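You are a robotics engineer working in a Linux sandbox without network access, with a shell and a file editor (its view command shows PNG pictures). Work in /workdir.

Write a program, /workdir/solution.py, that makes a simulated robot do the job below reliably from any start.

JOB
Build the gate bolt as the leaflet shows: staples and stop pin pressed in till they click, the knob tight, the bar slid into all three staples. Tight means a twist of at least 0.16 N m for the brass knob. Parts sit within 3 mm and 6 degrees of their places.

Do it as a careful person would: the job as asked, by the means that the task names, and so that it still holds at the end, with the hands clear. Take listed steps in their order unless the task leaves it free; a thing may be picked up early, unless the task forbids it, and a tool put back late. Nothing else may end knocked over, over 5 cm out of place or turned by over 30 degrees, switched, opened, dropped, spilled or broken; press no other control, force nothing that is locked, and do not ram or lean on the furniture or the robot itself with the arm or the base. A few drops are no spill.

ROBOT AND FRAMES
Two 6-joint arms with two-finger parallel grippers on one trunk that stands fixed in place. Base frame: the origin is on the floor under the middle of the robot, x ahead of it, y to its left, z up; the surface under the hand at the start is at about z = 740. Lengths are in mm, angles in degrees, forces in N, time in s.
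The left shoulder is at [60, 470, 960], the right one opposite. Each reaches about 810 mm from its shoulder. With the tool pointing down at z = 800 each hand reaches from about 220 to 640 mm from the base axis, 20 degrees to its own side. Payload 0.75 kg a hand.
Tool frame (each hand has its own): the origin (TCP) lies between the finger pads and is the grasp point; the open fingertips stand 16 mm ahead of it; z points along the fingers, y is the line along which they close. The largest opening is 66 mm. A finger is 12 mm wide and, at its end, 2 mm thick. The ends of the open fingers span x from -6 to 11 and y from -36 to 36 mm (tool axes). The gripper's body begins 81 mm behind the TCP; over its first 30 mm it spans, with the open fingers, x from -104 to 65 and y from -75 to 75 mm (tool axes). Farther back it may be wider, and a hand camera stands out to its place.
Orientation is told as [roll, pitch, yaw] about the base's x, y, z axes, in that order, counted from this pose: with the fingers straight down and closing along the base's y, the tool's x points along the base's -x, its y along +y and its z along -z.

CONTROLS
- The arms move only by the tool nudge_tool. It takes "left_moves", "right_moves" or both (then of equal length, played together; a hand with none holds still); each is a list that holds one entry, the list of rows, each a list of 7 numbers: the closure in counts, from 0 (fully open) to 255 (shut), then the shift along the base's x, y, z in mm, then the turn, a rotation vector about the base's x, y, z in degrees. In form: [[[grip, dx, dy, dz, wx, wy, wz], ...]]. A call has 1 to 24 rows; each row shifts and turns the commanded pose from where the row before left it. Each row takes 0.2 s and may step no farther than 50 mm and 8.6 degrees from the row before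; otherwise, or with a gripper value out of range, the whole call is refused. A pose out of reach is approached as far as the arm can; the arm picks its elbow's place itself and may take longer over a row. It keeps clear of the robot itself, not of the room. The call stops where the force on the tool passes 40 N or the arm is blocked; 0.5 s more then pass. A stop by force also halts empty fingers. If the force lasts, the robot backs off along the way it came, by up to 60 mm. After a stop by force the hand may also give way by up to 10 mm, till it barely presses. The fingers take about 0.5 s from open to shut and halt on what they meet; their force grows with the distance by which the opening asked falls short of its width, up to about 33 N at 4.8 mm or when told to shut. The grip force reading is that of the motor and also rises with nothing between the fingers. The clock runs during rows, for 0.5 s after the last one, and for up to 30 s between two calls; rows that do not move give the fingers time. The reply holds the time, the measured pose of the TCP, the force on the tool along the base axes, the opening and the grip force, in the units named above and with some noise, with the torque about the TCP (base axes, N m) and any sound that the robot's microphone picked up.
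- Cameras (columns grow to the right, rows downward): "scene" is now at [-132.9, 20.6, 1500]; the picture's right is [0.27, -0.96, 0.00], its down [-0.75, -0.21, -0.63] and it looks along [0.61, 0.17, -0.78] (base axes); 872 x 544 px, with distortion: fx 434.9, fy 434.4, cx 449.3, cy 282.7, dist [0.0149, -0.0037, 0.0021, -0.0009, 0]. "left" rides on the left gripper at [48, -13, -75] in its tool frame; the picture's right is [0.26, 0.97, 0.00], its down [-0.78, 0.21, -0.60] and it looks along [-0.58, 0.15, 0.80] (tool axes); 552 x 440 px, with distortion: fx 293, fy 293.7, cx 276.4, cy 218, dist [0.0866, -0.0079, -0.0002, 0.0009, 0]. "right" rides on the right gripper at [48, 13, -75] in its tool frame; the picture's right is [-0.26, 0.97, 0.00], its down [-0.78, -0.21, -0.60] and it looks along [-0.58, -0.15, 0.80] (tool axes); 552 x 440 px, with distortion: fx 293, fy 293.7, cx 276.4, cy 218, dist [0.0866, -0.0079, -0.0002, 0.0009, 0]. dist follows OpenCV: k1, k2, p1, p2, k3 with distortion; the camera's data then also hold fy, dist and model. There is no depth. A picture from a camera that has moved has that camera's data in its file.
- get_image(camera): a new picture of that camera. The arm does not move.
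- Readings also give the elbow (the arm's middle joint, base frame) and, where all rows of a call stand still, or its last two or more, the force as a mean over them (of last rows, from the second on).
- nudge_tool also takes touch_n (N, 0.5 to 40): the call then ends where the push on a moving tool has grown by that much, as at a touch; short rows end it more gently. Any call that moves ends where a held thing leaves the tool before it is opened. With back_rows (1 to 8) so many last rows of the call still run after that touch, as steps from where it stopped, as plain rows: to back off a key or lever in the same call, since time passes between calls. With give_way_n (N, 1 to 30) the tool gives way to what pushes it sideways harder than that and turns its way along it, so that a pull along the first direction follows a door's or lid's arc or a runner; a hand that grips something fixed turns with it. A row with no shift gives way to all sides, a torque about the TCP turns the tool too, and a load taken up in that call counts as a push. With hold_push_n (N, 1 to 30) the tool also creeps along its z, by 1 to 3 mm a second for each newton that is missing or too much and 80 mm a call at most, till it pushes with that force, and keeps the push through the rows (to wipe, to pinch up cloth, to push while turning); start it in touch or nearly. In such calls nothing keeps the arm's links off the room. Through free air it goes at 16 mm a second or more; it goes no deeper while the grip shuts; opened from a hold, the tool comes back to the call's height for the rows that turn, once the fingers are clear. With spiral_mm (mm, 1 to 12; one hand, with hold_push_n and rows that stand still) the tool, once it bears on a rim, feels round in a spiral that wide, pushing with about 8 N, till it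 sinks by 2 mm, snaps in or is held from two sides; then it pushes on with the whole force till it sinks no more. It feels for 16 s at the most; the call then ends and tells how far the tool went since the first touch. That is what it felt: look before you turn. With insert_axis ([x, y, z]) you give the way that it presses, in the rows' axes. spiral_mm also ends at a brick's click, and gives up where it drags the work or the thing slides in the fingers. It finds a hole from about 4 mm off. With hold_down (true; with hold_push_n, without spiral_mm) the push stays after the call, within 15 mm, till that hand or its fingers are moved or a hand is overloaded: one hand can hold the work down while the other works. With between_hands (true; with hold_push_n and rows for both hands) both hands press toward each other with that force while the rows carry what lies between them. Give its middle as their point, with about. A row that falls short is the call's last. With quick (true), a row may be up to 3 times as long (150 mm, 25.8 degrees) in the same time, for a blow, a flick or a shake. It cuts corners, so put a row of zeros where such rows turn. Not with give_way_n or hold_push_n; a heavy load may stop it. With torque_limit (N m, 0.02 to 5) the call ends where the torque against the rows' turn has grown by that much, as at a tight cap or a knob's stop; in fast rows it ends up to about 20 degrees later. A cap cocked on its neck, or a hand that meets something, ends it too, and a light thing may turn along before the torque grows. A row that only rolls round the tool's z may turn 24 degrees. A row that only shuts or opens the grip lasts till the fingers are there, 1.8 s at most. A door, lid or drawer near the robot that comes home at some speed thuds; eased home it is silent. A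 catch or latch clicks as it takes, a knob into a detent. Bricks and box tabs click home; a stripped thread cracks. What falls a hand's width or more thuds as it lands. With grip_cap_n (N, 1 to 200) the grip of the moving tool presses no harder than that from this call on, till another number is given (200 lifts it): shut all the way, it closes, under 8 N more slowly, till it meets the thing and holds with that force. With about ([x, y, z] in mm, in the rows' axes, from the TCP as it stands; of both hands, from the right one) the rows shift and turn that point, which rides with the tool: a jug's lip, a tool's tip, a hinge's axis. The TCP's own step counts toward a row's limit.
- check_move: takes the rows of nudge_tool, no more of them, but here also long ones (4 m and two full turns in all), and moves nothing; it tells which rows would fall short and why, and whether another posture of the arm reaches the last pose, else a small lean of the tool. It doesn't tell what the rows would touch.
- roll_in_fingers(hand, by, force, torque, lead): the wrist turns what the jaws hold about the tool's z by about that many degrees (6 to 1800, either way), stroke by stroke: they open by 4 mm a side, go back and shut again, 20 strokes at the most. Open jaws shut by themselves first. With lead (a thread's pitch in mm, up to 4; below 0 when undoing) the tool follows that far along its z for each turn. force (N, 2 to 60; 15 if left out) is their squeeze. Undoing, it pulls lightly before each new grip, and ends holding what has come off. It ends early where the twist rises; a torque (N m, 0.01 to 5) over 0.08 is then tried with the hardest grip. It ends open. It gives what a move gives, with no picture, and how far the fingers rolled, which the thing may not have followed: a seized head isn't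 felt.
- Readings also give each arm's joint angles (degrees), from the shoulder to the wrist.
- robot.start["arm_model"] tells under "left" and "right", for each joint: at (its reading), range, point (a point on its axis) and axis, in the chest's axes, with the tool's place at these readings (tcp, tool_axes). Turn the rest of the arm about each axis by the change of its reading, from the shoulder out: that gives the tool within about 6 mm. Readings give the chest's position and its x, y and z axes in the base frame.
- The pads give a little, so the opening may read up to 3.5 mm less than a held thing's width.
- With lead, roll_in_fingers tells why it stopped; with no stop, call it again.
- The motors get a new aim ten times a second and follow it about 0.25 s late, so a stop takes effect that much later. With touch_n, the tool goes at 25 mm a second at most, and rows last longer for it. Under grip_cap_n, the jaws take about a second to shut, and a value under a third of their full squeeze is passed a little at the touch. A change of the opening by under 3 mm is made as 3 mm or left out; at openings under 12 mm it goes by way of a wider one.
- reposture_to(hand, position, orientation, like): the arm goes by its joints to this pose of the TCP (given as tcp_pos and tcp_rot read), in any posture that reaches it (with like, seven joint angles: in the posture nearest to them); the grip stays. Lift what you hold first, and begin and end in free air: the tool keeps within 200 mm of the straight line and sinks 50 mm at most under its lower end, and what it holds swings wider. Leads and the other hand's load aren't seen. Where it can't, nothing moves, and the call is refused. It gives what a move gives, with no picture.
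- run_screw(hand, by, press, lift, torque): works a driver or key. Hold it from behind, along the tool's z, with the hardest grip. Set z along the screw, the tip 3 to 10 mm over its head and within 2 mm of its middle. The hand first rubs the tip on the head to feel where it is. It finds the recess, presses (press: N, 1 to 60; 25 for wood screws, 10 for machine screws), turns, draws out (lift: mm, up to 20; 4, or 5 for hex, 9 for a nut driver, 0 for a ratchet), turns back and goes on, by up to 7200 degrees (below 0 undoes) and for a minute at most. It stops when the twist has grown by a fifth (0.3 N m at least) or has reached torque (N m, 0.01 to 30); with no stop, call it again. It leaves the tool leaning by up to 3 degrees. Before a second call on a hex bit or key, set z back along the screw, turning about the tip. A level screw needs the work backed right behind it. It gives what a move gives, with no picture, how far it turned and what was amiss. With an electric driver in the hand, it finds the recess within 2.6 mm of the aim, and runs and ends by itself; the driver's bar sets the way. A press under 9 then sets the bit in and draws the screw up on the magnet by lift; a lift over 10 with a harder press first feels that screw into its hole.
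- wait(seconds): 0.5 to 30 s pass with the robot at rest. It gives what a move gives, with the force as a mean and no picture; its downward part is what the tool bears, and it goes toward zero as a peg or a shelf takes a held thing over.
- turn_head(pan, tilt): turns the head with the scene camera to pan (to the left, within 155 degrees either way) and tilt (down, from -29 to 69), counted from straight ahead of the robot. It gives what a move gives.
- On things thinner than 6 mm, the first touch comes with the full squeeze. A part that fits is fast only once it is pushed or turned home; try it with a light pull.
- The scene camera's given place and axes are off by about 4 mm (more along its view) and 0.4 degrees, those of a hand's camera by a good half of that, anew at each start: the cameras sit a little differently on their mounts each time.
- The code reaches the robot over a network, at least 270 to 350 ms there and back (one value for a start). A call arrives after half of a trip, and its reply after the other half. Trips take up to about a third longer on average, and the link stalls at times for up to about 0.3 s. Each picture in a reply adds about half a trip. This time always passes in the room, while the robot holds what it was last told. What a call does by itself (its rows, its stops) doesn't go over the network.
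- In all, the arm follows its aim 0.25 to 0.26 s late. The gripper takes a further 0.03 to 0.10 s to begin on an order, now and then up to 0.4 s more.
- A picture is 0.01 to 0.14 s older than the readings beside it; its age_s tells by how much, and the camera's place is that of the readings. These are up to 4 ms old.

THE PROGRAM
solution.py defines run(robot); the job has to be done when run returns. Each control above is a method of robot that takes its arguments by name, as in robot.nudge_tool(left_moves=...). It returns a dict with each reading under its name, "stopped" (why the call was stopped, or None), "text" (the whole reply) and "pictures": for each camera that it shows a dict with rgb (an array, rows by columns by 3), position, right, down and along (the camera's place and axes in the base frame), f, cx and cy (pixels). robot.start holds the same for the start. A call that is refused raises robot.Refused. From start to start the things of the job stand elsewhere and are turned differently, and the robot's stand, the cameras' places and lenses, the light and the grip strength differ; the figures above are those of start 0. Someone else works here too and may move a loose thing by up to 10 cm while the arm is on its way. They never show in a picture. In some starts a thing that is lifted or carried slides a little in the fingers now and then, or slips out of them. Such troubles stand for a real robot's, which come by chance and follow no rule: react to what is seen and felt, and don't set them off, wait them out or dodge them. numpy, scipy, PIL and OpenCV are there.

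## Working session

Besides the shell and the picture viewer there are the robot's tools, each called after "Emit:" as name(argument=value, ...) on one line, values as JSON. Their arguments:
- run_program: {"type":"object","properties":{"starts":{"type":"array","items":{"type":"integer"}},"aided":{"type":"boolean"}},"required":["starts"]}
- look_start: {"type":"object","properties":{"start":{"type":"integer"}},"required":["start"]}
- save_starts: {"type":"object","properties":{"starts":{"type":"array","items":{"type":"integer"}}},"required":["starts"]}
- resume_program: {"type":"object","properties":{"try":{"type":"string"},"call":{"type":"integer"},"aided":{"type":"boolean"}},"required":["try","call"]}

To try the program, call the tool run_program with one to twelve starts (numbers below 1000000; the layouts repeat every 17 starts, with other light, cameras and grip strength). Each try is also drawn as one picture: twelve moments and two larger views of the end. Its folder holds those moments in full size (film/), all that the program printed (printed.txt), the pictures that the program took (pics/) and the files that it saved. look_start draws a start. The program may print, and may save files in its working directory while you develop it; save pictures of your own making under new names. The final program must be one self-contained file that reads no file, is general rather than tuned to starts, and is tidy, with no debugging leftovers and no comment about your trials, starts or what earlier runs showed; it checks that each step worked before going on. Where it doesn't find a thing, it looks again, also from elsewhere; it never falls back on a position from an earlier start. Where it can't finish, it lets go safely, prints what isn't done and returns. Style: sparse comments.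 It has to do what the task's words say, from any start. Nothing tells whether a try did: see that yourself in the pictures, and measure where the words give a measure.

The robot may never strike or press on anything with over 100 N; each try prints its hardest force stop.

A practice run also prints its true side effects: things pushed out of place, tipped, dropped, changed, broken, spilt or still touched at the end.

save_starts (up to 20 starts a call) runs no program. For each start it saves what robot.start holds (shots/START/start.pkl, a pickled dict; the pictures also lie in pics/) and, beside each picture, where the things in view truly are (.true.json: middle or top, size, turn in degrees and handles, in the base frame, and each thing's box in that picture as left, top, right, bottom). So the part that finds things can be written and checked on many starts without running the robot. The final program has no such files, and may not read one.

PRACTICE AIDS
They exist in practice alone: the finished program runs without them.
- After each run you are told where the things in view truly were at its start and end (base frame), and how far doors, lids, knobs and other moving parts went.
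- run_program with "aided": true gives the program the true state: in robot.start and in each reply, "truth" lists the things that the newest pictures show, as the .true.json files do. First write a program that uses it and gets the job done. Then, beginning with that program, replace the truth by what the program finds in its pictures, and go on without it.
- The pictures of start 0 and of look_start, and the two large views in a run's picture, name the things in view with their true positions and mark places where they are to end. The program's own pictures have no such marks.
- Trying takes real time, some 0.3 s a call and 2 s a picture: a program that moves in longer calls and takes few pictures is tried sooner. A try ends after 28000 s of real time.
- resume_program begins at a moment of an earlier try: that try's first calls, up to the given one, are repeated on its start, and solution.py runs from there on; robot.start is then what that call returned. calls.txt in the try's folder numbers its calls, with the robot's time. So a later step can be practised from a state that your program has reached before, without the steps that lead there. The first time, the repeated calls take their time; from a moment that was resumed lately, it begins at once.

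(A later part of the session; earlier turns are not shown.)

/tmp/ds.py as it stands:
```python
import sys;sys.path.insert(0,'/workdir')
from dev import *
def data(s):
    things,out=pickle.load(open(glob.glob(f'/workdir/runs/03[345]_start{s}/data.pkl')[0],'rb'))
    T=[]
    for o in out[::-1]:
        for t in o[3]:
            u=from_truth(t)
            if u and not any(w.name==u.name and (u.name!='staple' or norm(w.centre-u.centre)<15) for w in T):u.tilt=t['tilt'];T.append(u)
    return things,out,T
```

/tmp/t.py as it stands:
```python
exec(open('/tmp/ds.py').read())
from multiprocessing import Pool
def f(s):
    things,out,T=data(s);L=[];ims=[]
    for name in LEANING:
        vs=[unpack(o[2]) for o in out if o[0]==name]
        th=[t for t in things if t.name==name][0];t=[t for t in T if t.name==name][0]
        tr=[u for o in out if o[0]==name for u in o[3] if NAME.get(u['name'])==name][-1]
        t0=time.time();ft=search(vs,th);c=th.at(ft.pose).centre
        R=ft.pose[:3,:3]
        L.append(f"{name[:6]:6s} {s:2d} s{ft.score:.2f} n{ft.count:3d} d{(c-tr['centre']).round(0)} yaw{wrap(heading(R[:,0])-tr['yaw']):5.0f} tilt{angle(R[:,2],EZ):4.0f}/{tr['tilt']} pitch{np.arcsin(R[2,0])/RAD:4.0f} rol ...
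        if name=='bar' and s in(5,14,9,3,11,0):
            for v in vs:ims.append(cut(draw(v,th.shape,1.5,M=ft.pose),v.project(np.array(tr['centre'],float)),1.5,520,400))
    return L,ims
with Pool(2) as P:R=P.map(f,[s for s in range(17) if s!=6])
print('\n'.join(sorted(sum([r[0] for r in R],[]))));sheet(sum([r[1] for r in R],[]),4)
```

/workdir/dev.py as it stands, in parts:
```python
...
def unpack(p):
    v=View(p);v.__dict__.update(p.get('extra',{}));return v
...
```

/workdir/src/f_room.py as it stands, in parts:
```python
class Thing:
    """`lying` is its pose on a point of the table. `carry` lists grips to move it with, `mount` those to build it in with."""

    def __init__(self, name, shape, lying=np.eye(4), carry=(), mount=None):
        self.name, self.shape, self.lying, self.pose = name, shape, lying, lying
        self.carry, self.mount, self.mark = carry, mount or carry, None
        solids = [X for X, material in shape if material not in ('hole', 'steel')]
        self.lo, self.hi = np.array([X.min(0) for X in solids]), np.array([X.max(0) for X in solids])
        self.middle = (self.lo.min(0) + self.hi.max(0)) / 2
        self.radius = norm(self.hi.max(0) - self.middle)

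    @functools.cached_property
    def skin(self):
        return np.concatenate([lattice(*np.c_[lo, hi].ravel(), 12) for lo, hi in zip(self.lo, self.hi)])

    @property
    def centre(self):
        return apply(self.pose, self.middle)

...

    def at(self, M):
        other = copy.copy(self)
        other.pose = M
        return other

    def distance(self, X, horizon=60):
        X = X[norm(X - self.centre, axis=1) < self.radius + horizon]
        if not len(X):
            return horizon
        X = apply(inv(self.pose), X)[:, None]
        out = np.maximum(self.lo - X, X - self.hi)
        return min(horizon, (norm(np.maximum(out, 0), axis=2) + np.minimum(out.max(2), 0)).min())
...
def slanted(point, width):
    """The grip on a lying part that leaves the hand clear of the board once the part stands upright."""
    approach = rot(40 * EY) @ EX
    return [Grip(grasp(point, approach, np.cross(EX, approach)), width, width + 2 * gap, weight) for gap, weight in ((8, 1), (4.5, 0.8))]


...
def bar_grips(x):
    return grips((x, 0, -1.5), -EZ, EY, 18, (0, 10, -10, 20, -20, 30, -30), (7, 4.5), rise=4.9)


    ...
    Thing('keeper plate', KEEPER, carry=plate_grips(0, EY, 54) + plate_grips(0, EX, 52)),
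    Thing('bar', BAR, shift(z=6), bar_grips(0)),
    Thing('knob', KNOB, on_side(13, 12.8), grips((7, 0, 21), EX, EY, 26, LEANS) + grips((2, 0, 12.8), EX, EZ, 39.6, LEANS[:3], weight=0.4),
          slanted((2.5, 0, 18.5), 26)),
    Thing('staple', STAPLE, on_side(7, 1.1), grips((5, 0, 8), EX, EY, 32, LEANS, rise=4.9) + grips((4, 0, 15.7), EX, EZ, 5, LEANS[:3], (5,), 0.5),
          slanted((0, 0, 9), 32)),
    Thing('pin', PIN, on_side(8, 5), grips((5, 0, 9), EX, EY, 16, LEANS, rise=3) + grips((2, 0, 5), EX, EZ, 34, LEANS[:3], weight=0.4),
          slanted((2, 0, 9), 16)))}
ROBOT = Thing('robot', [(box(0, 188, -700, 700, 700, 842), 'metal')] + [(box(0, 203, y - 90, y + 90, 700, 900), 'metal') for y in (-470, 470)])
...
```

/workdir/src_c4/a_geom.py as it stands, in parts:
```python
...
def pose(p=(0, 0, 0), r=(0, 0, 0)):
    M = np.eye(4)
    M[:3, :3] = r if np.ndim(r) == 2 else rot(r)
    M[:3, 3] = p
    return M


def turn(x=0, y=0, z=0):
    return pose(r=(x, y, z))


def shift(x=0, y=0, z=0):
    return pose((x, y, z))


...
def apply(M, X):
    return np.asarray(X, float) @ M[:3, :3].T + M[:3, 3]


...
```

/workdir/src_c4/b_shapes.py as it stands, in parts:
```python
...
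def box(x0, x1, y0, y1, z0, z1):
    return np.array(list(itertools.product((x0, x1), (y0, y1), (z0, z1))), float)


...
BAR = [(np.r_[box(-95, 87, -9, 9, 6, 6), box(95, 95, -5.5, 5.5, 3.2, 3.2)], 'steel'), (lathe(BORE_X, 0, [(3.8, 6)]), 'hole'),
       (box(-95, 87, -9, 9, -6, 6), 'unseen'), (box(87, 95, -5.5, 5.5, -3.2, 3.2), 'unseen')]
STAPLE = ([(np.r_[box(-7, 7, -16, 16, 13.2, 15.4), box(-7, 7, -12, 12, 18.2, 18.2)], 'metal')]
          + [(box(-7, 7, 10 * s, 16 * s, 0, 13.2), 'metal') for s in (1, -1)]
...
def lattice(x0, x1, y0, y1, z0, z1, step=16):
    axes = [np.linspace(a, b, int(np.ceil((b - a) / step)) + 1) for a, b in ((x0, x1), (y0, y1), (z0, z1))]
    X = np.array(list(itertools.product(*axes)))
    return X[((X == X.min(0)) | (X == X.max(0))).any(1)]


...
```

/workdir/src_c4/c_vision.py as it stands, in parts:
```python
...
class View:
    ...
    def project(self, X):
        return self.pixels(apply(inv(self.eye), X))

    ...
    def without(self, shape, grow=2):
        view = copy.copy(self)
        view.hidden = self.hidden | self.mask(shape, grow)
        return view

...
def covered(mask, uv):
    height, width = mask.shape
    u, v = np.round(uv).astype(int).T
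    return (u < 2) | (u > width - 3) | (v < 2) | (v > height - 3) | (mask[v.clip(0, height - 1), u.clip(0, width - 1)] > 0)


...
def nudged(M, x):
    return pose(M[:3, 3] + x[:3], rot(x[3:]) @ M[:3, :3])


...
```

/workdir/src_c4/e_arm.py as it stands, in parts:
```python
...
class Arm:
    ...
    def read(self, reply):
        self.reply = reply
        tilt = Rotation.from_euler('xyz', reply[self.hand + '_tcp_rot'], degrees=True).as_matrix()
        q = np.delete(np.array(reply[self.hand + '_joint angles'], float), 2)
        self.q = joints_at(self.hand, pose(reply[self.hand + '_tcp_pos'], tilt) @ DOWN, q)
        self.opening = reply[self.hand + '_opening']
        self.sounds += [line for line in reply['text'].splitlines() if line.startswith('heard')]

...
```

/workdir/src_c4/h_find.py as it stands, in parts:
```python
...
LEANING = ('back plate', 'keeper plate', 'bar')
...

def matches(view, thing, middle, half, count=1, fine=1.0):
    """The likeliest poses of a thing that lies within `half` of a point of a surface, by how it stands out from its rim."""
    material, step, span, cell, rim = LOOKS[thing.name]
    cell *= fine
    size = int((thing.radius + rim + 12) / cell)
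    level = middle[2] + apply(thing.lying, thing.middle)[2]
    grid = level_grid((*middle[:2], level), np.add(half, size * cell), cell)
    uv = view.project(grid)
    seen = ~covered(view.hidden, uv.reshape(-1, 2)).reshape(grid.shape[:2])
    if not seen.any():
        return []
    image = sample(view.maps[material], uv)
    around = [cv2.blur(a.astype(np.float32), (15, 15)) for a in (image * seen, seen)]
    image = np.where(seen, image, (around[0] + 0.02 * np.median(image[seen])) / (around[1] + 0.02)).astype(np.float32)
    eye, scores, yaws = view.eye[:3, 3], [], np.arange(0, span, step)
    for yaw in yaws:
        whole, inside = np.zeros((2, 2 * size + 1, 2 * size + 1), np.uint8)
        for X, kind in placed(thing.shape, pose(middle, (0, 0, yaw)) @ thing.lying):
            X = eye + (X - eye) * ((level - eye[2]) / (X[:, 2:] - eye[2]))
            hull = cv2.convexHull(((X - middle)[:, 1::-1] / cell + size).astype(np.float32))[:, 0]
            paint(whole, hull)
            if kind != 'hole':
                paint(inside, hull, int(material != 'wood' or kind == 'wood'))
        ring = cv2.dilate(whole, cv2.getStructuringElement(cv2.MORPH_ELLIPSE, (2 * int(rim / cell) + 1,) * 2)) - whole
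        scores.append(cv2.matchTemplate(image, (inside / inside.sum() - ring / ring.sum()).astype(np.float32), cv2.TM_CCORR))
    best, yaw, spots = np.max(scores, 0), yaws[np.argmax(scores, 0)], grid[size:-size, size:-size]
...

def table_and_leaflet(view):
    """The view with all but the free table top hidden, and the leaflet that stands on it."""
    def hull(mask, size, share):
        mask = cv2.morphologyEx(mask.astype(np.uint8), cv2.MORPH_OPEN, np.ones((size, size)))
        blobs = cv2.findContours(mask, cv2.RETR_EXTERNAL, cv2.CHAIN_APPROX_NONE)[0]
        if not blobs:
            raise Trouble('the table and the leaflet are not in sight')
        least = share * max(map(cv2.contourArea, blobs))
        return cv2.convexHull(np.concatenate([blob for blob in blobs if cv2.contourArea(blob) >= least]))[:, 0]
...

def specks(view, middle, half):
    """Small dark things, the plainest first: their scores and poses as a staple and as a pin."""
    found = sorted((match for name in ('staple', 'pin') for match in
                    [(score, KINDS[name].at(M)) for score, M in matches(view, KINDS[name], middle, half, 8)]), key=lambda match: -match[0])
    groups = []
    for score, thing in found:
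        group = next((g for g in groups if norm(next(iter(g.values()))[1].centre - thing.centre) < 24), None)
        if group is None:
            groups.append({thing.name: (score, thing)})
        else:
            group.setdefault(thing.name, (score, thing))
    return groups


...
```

View /workdir/v/a.png

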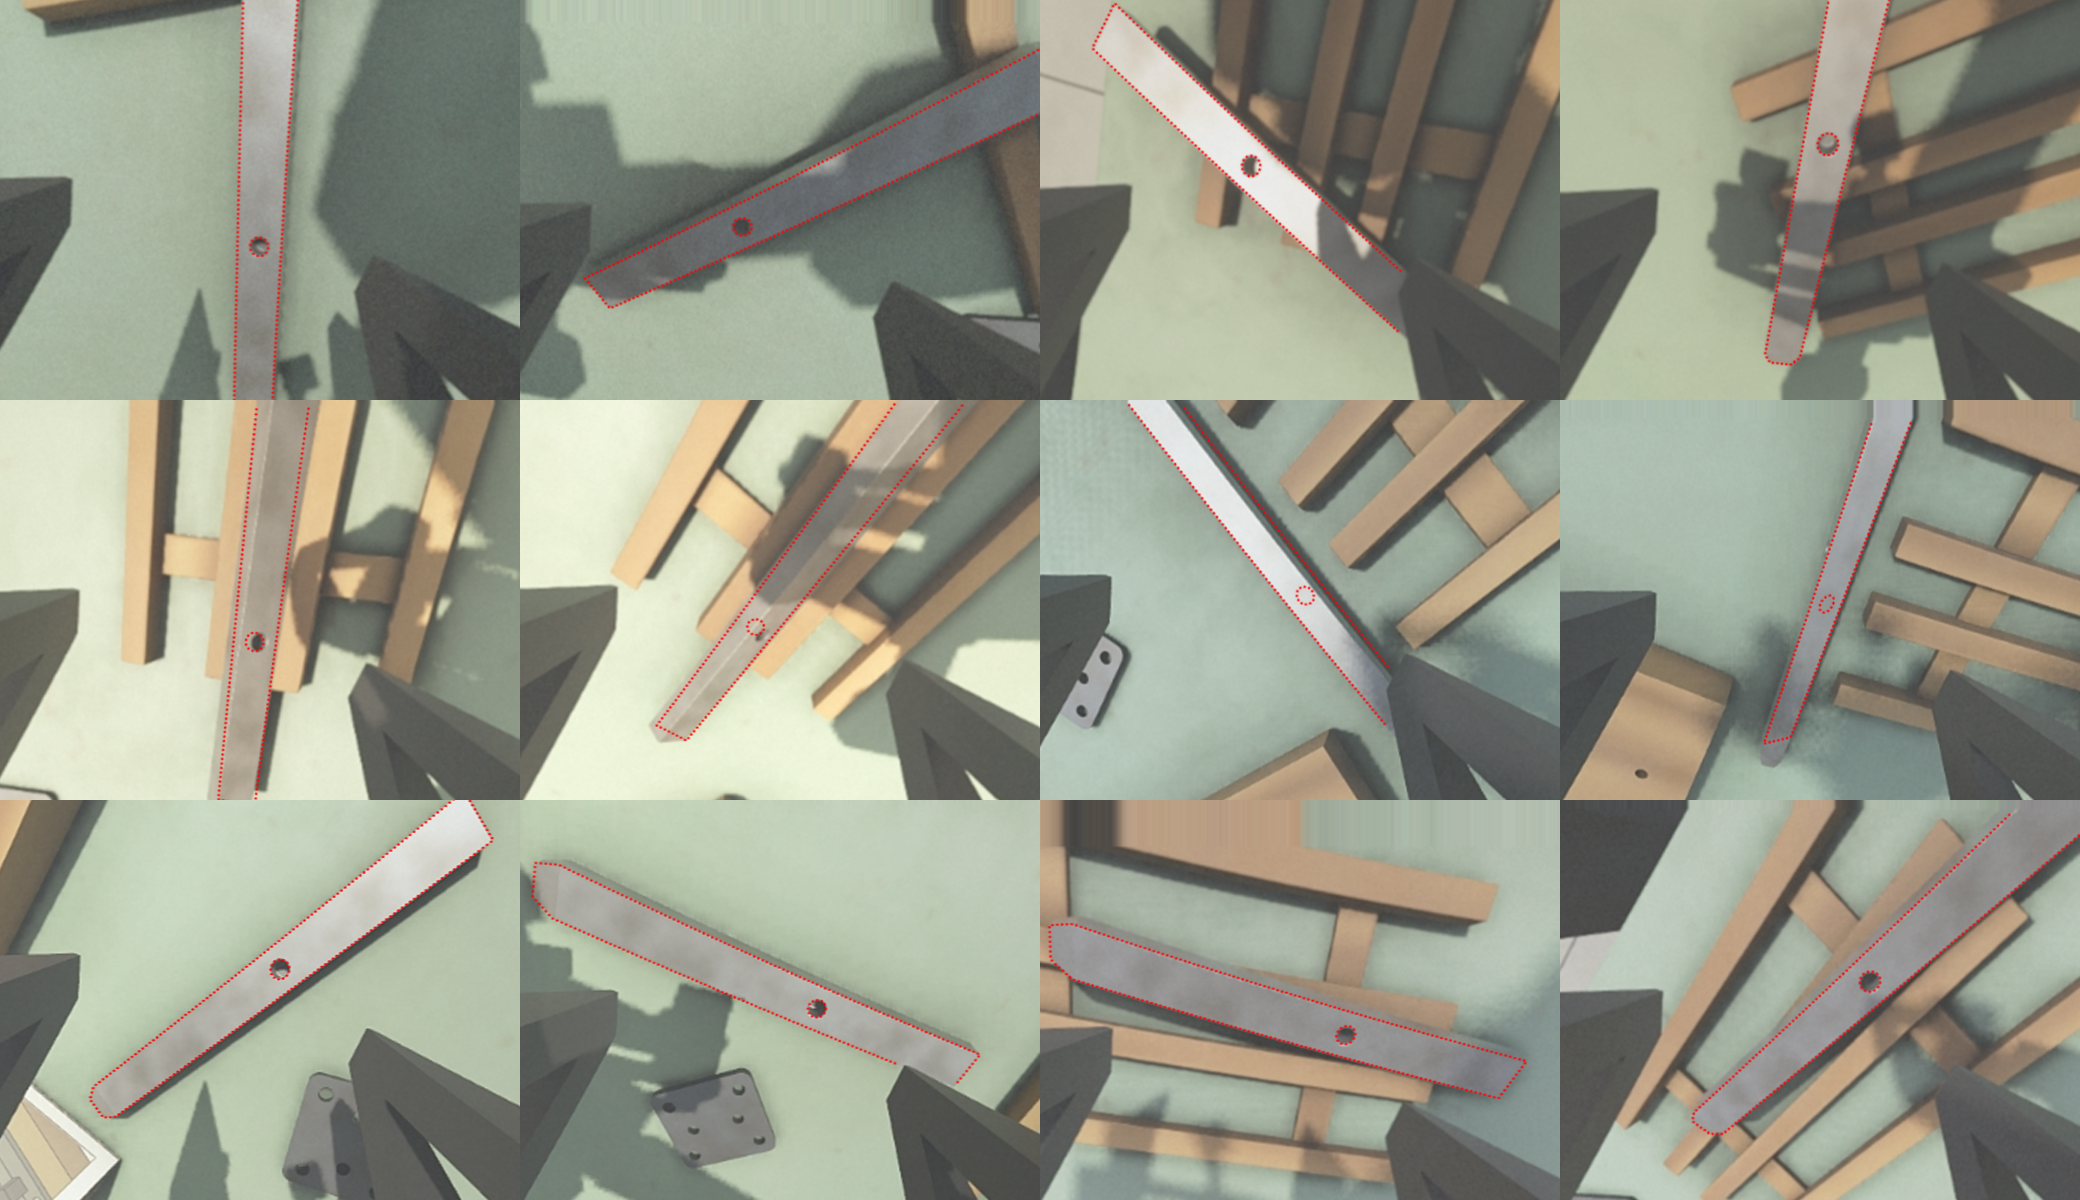

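```bash
cd /workdir; cp -r src src_c5; python3 - <<'E'
import re
def sub(f,a,b,n=1):
    s=open(f).read();assert a in s,(f,a);open(f,'w').write(s.replace(a,b,n))
sub('src/b_shapes.py',"""STAPLE = (""","""FLANKS = {s: (np.r_[box(-95, 87, 9 * s, 9 * s, -6, 6), box(95, 95, 5.5 * s, 5.5 * s, -3.2, 3.2)], 'steel') for s in (1, -1)}
STAPLE = (""")
sub('src/f_room.py',"""    \"\"\"`lying` is its pose on a point of the table. `carry` lists grips to move it with, `mount` those to build it in with.\"\"\"

    def __init__(self, name, shape, lying=np.eye(4), carry=(), mount=None):
        self.name, self.shape, self.lying, self.pose = name, shape, lying, lying
        self.carry, self.mount, self.mark = carry, mount or carry, None
        solids""","""    \"\"\"`lying` is its usual pose on a point of the table and `odd` lists the others.
    `carry` lists grips to move it with, `mount` those to build it in with.\"\"\"

    def __init__(self, name, shape, lying=np.eye(4), carry=(), mount=None, odd=()):
        self.name, self.lying, self.odd, self.pose = name, lying, list(odd), lying
        self.carry, self.mount, self.mark = carry, mount or carry, None
        self.reshape(shape)

    def reshape(self, shape):
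        self.shape = shape
        solids""")
sub('src/f_room.py',"""        self.radius = norm(self.hi.max(0) - self.middle)

    @functools.cached_property
    def skin(self):
        return np.concatenate([lattice(*np.c_[lo, hi].ravel(), 12) for lo, hi in zip(self.lo, self.hi)])
""","""        self.radius, self.corners = norm(self.hi.max(0) - self.middle), np.concatenate(solids)
        self.skin = np.concatenate([lattice(*np.c_[lo, hi].ravel(), 12) for lo, hi in zip(self.lo, self.hi)])
""")
sub('src/f_room.py',"""    def at(self, M):
        other = copy.copy(self)
        other.pose = M
        return other
""","""    def at(self, M):
        other = copy.copy(self)
        other.pose = M
        return other

    def showing(self, M):
        \"\"\"Its shape as it shows in a pose. Steep faces of the bar mirror the table and give no edge.\"\"\"
        if self.name != 'bar':
            return self.shape
        return BAR[0 if M[2, 2] > 0.35 else 2:] + [FLANKS[s] for s in FLANKS if s * M[2, 1] > 0.35]
""")
sub('src/f_room.py',"""Thing('bar', BAR, shift(z=6), bar_grips(0)),""","""Thing('bar', BAR, shift(z=6), bar_grips(0), odd=[shift(z=9) @ turn(x=90)]),""")
sub('src/f_room.py',"""slanted((2.5, 0, 18.5), 26)),""","""slanted((2.5, 0, 18.5), 26), [shift(z=32.6) @ DOWN]),""")
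sub('src/f_room.py',"""slanted((0, 0, 9), 32)),""","""slanted((0, 0, 9), 32), [shift(z=18.2) @ DOWN, shift(z=16) @ turn(x=90)]),""")
sub('src/f_room.py',"""slanted((2, 0, 9), 16)))}""","""slanted((2, 0, 9), 16), [shift(z=22) @ DOWN]))}""")
s=open('src/h_find.py').read()
s=s.replace("def matches(view, thing, middle, half, count=1, fine=1.0):","def matches(view, thing, middle, half, count=1, fine=1.0, lying=None):")
s=s.replace("""    cell *= fine
""","""    cell, lying = cell * fine, thing.lying if lying is None else lying
""")
a=s.index("def matches");b=s.index("def table_and")
s=s[:a]+s[a:b].replace("apply(thing.lying,","apply(lying,").replace("@ thing.lying","@ lying")+s[b:]
s=s[:s.index("def specks")]+'''def lookalikes(thing, M):
    if thing.name == 'bar':
        return [M @ turn(z=yaw) @ turn(x=roll) for yaw in (0, 180) for roll in ((0, 25, -25, 45, -45) if M[2, 2] > 0.9 else (0,))]
    yaws = {'back plate': (0,), 'keeper plate': (0, 90), 'board': (0, 180), 'rack': (0, 180), 'rest': (0,)}.get(thing.name, (0, 180, 25, -25))
    return [nudged(M @ pose(thing.middle), np.r_[0, 0, 0, 0, 0, yaw]) @ pose(-thing.middle) for yaw in yaws]


def search(views, thing, supports=(), reach=26):
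    """The best fit of a thing near where it is taken to be: in any posture, on the table or on one of the supports."""
    leans = supports or thing.name in LEANING
    doubt = [10, 10, 6, 12, 12, 12] if leans else [10, 10, 1, 0.5, 0.5, 15]
    starts = [(1, thing.pose)]
    for level in {TABLE} | {apply(support.pose, support.hi[0])[2] for support in supports}:
        for weight, lying in [(1, thing.lying)] + [(0.85, lying) for lying in thing.odd]:
            for _, M in matches(views[0], thing, (*thing.centre[:2], level), (reach, reach), 1, 0.5, lying):
                starts += [(weight, start) for start in lookalikes(thing, M)]
    fits = [(weight, fit(views, thing.showing(M), M, doubt)) for weight, M in starts]
    return max(fits, key=lambda pair: pair[0] * pair[1].score)[1]
'''
open('src/h_find.py','w').write(s)
E
sed -i 's/ft=search(vs,th)/th=KINDS[name].at(th.pose);ft=search(vs,th,[t for t in things if t.name=="rest" and clearance(apply(th.pose,th.skin),[t],False)<15])/; s/draw(v,th.shape/draw(v,th.showing(ft.pose)/; s/in(5,14,9,3,11,0)/in(5,14,9)/; s/\],\[\]),4)/],[]),3)/' /tmp/t.py; python3 /tmp/t.py | awk '{print}' | cut -c1-100
```

```text
back p  0 s0.45 n523 d[-41. -41.  11.] yaw   -4 tilt   8/0 pitch  -6 roll  -5 t0.3
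back p  1 s0.80 n521 d[-0.  1.  1.] yaw -180 tilt   0/0 pitch   0 roll  -0 t0.2
back p  2 s0.86 n576 d[-3. -1.  1.] yaw   -1 tilt   0/0 pitch  -0 roll   0 t0.2
back p  3 s0.77 n540 d[-5.  0. -1.] yaw   -0 tilt   9/9 pitch  -7 roll   6 t0.3
back p  4 s0.92 n514 d[-8.  3.  0.] yaw    1 tilt   0/0 pitch  -0 roll  -0 t0.3
back p  5 s0.77 n511 d[-2.  3.  1.] yaw -180 tilt   0/0 pitch  -0 roll   0 t0.3
back p  7 s0.70 n537 d[ 1. -2.  0.] yaw  180 tilt   7/7 pitch  -7 roll  -0 t0.3
back p  8 s0.74 n529 d[-1.  1. -0.] yaw   -0 tilt   6/7 pitch   6 roll  -1 t0.3
back p  9 s0.80 n525 d[-2.  2.  1.] yaw    0 tilt   0/0 pitch   0 roll   0 t0.4
back p 10 s0.85 n571 d[-1.  3.  1.] yaw -180 tilt   0/0 pitch  -0 roll  -0 t0.2
back p 11 s0.76 n553 d[ 2. -3.  0.] yaw   -1 tilt   1/0 pitch   0 roll  -1 t0.3
back p 12 s0.79 n560 d[ 8. -2.  1.] yaw  179 tilt   0/0 pitch   0 roll   0 t0.3
back p 13 s0.78 n497 d[1. 1. 1.] yaw  179 tilt   0/0 pitch  -0 roll  -0 t0.3
back p 14 s0.75 n518 d[6. 2. 0.] yaw  180 tilt   1/0 pitch  -0 roll   1 t0.2
back p 15 s0.93 n511 d[-0.  4. -1.] yaw    0 tilt   7/7 pitch  -6 roll  -4 t0.3
back p 16 s0.77 n597 d[-4.  0.  0.] yaw    0 tilt  10/10 pitch -10 roll  -3 t0.2
bar     0 s0.94 n449 d[-1.  1. -1.] yaw    1 tilt   5/5 pitch   5 roll  -1 t1.4
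bar     1 s0.99 n617 d[-1.  2. -1.] yaw   -0 tilt   3/0 pitch   0 roll   3 t0.7
bar     2 s0.99 n422 d[-4. -1. -0.] yaw   -0 tilt   1/0 pitch   0 roll   1 t0.6
bar     3 s0.85 n376 d[-6. -0. -1.] yaw   -0 tilt   2/0 pitch   0 roll  -2 t1.2
bar     4 s0.99 n347 d[-6.  5. -0.] yaw    1 tilt   1/0 pitch   0 roll   1 t0.7
bar     5 s0.78 n396 d[-1.  2. -1.] yaw    0 tilt  42/41 pitch  -0 roll  42 t1.3
bar     7 s0.99 n360 d[-1. -0.  0.] yaw    0 tilt   0/0 pitch   0 roll  -0 t0.6
bar     8 s0.95 n415 d[-1.  0.  0.] yaw    0 tilt   1/0 pitch   0 roll   1 t0.7
bar     9 s0.97 n491 d[-2.  3. -1.] yaw    0 tilt  96/90 pitch   0 roll  84 t1.3
bar    10 s0.97 n431 d[ 2.  2. -1.] yaw    0 tilt   1/0 pitch   0 roll   1 t0.7
bar    11 s0.93 n452 d[ 3. -5.  0.] yaw   -1 tilt   2/0 pitch   0 roll   2 t0.7
bar    12 s0.97 n372 d[ 6. -4. -1.] yaw   -0 tilt   1/0 pitch   0 roll  -1 t0.7
bar    13 s0.98 n356 d[ 0.  1. -0.] yaw   -0 tilt   1/0 pitch  -0 roll   1 t0.7
bar    14 s0.88 n461 d[ 6.  3. -1.] yaw    0 tilt  20/22 pitch   3 roll -20 t1.3
bar    15 s0.99 n535 d[ 1.  5. -0.] yaw    1 tilt   1/0 pitch  -0 roll   1 t0.6
bar    16 s0.99 n505 d[-3. -0.  1.] yaw    0 tilt   4/0 pitch  -0 roll   4 t0.5
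keeper  0 s0.75 n368 d[-0.  1.  1.] yaw    0 tilt   0/0 pitch   0 roll  -0 t0.2
keeper  1 s0.84 n362 d[-1.  1.  0.] yaw -180 tilt  15/16 pitch  -7 roll  13 t0.3
keeper  2 s0.82 n363 d[-3.  0.  0.] yaw   -0 tilt   0/0 pitch   0 roll   0 t0.3
keeper  3 s0.82 n346 d[-5. -1.  0.] yaw  180 tilt   1/0 pitch  -1 roll  -0 t0.1
keeper  4 s0.94 n337 d[-3.  3.  0.] yaw    1 tilt   1/0 pitch   1 roll  -1 t0.2
keeper  5 s0.85 n342 d[-0.  2.  1.] yaw -179 tilt   0/0 pitch  -0 roll  -0 t0.2
keeper  7 s0.78 n343 d[ 3. -1.  1.] yaw   -0 tilt   1/0 pitch   1 roll   0 t0.2
keeper  8 s0.85 n355 d[-1.  1. -1.] yaw    0 tilt  16/16 pitch   5 roll  15 t0.3
keeper  9 s0.74 n344 d[-2.  1.  0.] yaw   -0 tilt   1/0 pitch  -1 roll   0 t0.2
keeper 10 s0.77 n348 d[1. 2. 1.] yaw -179 tilt   0/0 pitch   0 roll  -0 t0.2
keeper 11 s0.79 n335 d[ 2. -5.  1.] yaw   -0 tilt   1/0 pitch   1 roll  -0 t0.2
keeper 12 s0.74 n331 d[ 5. -3.  0.] yaw   -0 tilt   1/0 pitch  -1 roll   0 t0.2
keeper 13 s0.76 n337 d[-0.  1.  0.] yaw -180 tilt   0/0 pitch   0 roll  -0 t0.2
keeper 14 s0.89 n346 d[ 6.  2. -1.] yaw -180 tilt   1/0 pitch   0 roll   0 t0.2
keeper 15 s0.89 n352 d[1. 3. 0.] yaw -180 tilt   0/0 pitch   0 roll  -0 t0.2
keeper 16 s0.77 n362 d[-4.  1.  1.] yaw  180 tilt   1/0 pitch  -0 roll  -1 t0.2
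```

View /workdir/v/a.png

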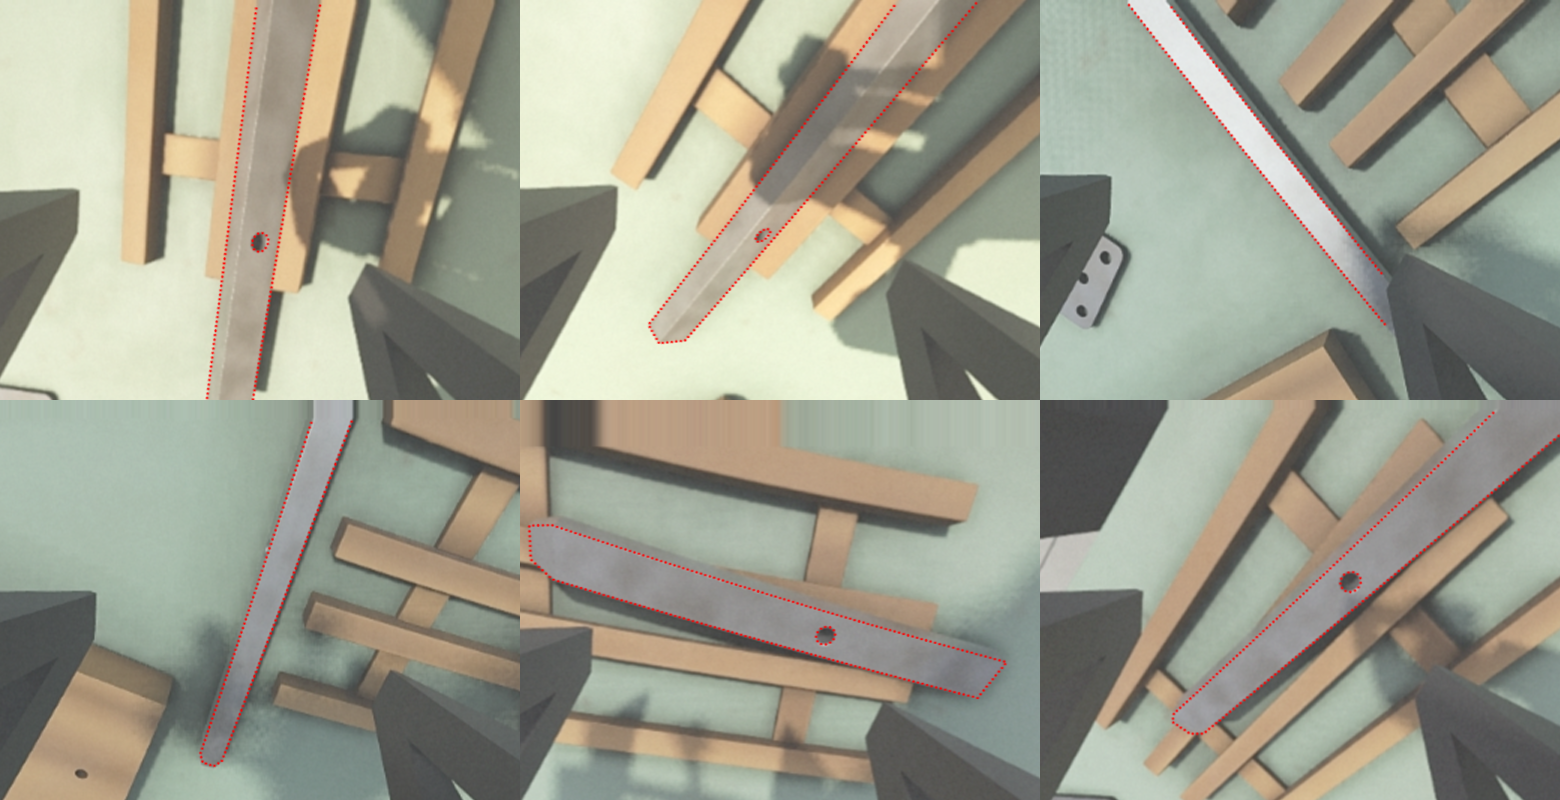

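```bash
cd /workdir; cat > /tmp/t.py <<'E'
exec(open('/tmp/ds.py').read())
from multiprocessing import Pool
def f(s):
    things,out,T=data(s);L=[]
    for i,(tag,p,pv,tr) in enumerate(out):
        if tag not in('scene','scan'):continue
        v=unpack(pv)
        if tag=='scan':
            for t in things[2:]:v=v.without(t.solid,2)
        mid,half=(MIDDLE,HALF) if tag=='scene' else (p,(130,130))
        c=sorted([(sc,KINDS[n].at(M)) for n in('staple','pin') for sc,M in matches(v,KINDS[n],mid,half,8)],key=lambda x:-x[0])
        seen=[];line=f'{tag} {s:2d} '
        for sc,t in c:
            if any(norm(t.centre-u)<35 for u in seen) or sc<.12:continue
            seen.append(t.centre);u=min(T,key=lambda u:norm(u.centre-t.centre));d=norm(u.centre-t.centre)
            line+=f" {u.name[0].upper() if d<25 else '-'}{t.name[0]}{sc*100:.0f}"
        miss=[u.name+str(u.centre[:2].round()) for u in T if u.name in('staple','pin') and min([norm(u.centre-x) for x in seen]+[99])>25 and (tag=='scene' or (abs(u.centre-p)[:2].max()<130 and not covered(v.hidden,v.project(u.centre[None]))[0]))]
        L.append(line+'  '+' '.join(miss))
    return L
with Pool(2) as P:L=sum(P.map(f,[s for s in range(17) if s!=6]),[])
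print('\n'.join(sorted(L)))
E
python3 /tmp/t.py
```

```text
scan  0  Kp34 -p29 -p28 -p27 -s24  
scan  0  Sp47 -p27 -p26 -p23 -p22 -s17  
scan  1  Pp82 -p26 -p24 -p22 -p21  
scan  1  Ss77 Ss63 -p25 -p23  
scan  2  Pp72 Ss67 -s29 -s25  
scan  2  Pp84 Ss31 Kp30 -p24 -p21 -p20  
scan  3  Pp76 Sp40 -p35 -p31 -p31 -s30 -p29 -p28  
scan  3  Sp60 Kp42 -p37 -p30 -p23 -p23  
scan  4  Sp39 -p32 -p31 -p30 -p30 -p29 -p26  
scan  4  Ss86 Sp54 -p31 -p27 -p26  
scan  5  Sp86 Pp86 Kp24 -s19 -p18  
scan  5  Ss74 Pp70 -p19 -p17 -p14 -s14  
scan  7  Pp67 -p26 -p24 Kp21 -p20 -p20  
scan  7  Ss76 Pp51 Ss45 -p26 -p26  
scan  8  Sp82 Pp75 Ss68 -s29 -p24  
scan  8  Ss78 Ss73 Kp28 -s28  
scan  9  -p24 -s20 -s16 -s16 -s15  
scan  9  Pp94 Sp55 -p23 -p19  
scan 10  Pp96 Ss80 -p29 -p27 -p27 -p26  
scan 10  Ss95 -p31 -s19 -s16  
scan 11  Pp72 Sp61 -s42 -p31 Sp31 -p26 Kp26  
scan 11  Sp66 -p35 -p32 -p31 -p28  
scan 12  Pp82 Ss69 -p15 -s13 -p12  
scan 12  Pp87 Ss76 -p30 -p23 -p21  
scan 13  Pp88 Sp54 -p34 -s21 -p20 -p19  
scan 13  Sp59 -p31 Pp30 -p26 -p24 -s24 -s23 -p23  
scan 14  -s19 -s17 -p16 -p15 Kp12  
scan 14  Ss92 Pp84 -p19 Kp19 -p18 -p18  
scan 15  -p20 -s15 -s14  
scan 15  Pp65 -p14 -s14 -p12  
scan 16  Pp84 Sp55 Sp49 Kp20 -p15  
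scan 16  Sp58 -p23 -p20 -s16 -p13  
scene  0  Pp72 Ss61 Ss55 Ss51 -p33 -p30  
scene  1  Sp57 Sp49 Sp46 Pp45  
scene  2  Ss62 Pp57 Ss57 Ss52  
scene  3  Pp61 Ss57 Ss56 Ss56 -p51 -p38  
scene  4  Sp67 Pp66 Ss61 Ss55  
scene  5  Ss48 Pp42 Ss41 Ss40  
scene  7  Ss64 Sp63 Ss60 Pp43  
scene  8  Sp58 Pp54 Ss53 Ss46  
scene  9  Ss63 Pp59 Ss57 Ss57 -p55  
scene 10  Pp63 -p59 -p57 Sp57 Ss52 Sp48  
scene 11  Sp77 Ss67 Pp56 Ss53  
scene 12  Pp63 Ss61 Ss58 Sp45  
scene 13  Sp76 -p58 Pp57 Ss55 Ss53  
scene 14  Sp58 Pp55 Ss51 Sp51  
scene 15  Pp56 Ss55 Ss53 Ss51  
scene 16  Ss62 Pp61 Ss60 Ss53  
```

```bash
cd /workdir; grep -v "settle\|open_to\|send" runs/032_start0/log.txt | tail -32 | cut -c1-190; grep -n "press\|\*\*\*" runs/025_start0/log.txt | head
```

```text
  turn 603 -75.9 aim -76.6 Mz 0.12 o 25.3 [0.5 1.9 0.4] None
  turn 604 -152.7 aim -153.6 Mz 0.13 o 25.3 [0.9 1.2 0.7] None
[([516.0, 137.0, 758.0], -96.0, 777.0), ([515.0, 133.0, 799.0], 8.0, 820.0)]
shut 25.3 [-0.29  2.1   0.48  0.07  0.46  0.27]
  turn 615 78.3 aim 77.6 Mz 0.14 o 25.3 [0.9 2.1 0.9] None
  turn 616 1.4 aim 0.6 Mz 0.15 o 25.3 [0.8 0.2 0.9] None
  turn 617 -75.6 aim -76.4 Mz 0.13 o 25.3 [-0.4  0.7  0.7] None
  turn 618 -152.7 aim -153.4 Mz 0.14 o 25.3 [-0.5  1.2  0.7] None
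[([516.0, 137.0, 758.0], -96.0, 777.0), ([515.0, 133.0, 799.0], 62.0, 819.0)]
shut 25.9 [ 0.53  0.14  1.1  -0.05  0.05  0.07]
  turn 626 78.5 aim 77.7 Mz 0.09 o 25.9 [0.  0.2 1.3] None
  turn 627 1.1 aim 0.7 Mz 0.1 o 25.9 [0.2 0.4 1.3] None
  turn 628 -75.8 aim -76.3 Mz 0.09 o 25.9 [0.7 0.1 1.5] None
  turn 629 -152.8 aim -153.3 Mz 0.24 o 25.9 [ 0.4 -0.4  1.8] None
[([516.0, 137.0, 758.0], -96.0, 777.0), ([516.0, 135.0, 798.0], 115.0, 818.0)]
shut 25.9 [-0.18  0.04 -0.15  0.04  0.1   0.07]
      *** 638 [] stopped in row 3 (left hand): the torque grew by the amount asked; the commanded pose is now the measured one
  turn 638 148.0 aim 148.0 Mz -0.15 o 25.6 [-0.4  0.8 -0.2] stopped in row 3 (left hand): the torque grew by the amount asked; the commanded pose is now the measured one
[([516.0, 137.0, 758.0], -96.0, 777.0), ([515.0, 135.0, 797.0], 103.0, 818.0)]
=== ck hit7 639
  step 640 147.6 aim 146.0 Mz 0.4 o 25.3 None [([516.0, 137.0, 758.0], -96.0, 777.0), ([516.0, 135.0, 797.0], 103.0, 818.0)]
  step 642 145.9 aim 144.0 Mz 0.45 o 25.3 None [([516.0, 137.0, 758.0], -96.0, 777.0), ([516.0, 135.0, 797.0], 101.0, 818.0)]
  step 644 143.7 aim 142.0 Mz 0.47 o 25.3 None [([516.0, 137.0, 758.0], -96.0, 777.0), ([516.0, 135.0, 797.0], 99.0, 818.0)]
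  step 646 141.7 aim 140.0 Mz 0.49 o 25.6 None [([516.0, 137.0, 758.0], -96.0, 777.0), ([516.0, 135.0, 797.0], 99.0, 818.0)]
  step 648 139.1 aim 138.0 Mz 0.45 o 25.6 None [([516.0, 137.0, 758.0], -96.0, 777.0), ([516.0, 137.0, 797.0], 99.0, 818.0)]
  step 650 137.4 aim 136.0 Mz 0.45 o 25.6 None [([516.0, 137.0, 758.0], -96.0, 777.0), ([516.0, 137.0, 797.0], 99.0, 818.0)]
  step 652 135.1 aim 134.0 Mz 0.09 o 25.3 None [([516.0, 137.0, 758.0], -96.0, 777.0), ([516.0, 137.0, 797.0], 99.0, 818.0)]
  step 654 132.7 aim 132.0 Mz 0.12 o 25.3 None [([516.0, 137.0, 758.0], -96.0, 777.0), ([516.0, 137.0, 797.0], 99.0, 818.0)]
  step 656 131.3 aim 130.0 Mz 0.23 o 25.0 None [([516.0, 137.0, 758.0], -96.0, 777.0), ([516.0, 138.0, 797.0], 99.0, 818.0)]
  step 658 128.8 aim 128.0 Mz 0.19 o 25.0 None [([516.0, 137.0, 758.0], -96.0, 777.0), ([516.0, 138.0, 797.0], 99.0, 818.0)]
  step 660 126.9 aim 126.0 Mz 0.21 o 24.6 None [([516.0, 137.0, 758.0], -96.0, 777.0), ([516.0, 138.0, 797.0], 99.0, 818.0)]
  step 662 124.9 aim 124.0 Mz 0.31 o 24.6 None [([516.0, 137.0, 758.0], -96.0, 777.0), ([516.0, 138.0, 797.0], 99.0, 818.0)]
53:320 > press [503.3  39.7 792.8]
57:      *** 328 ['heard: snap'] None
58:320-330 press => (791.59,(heard: snap))  
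```

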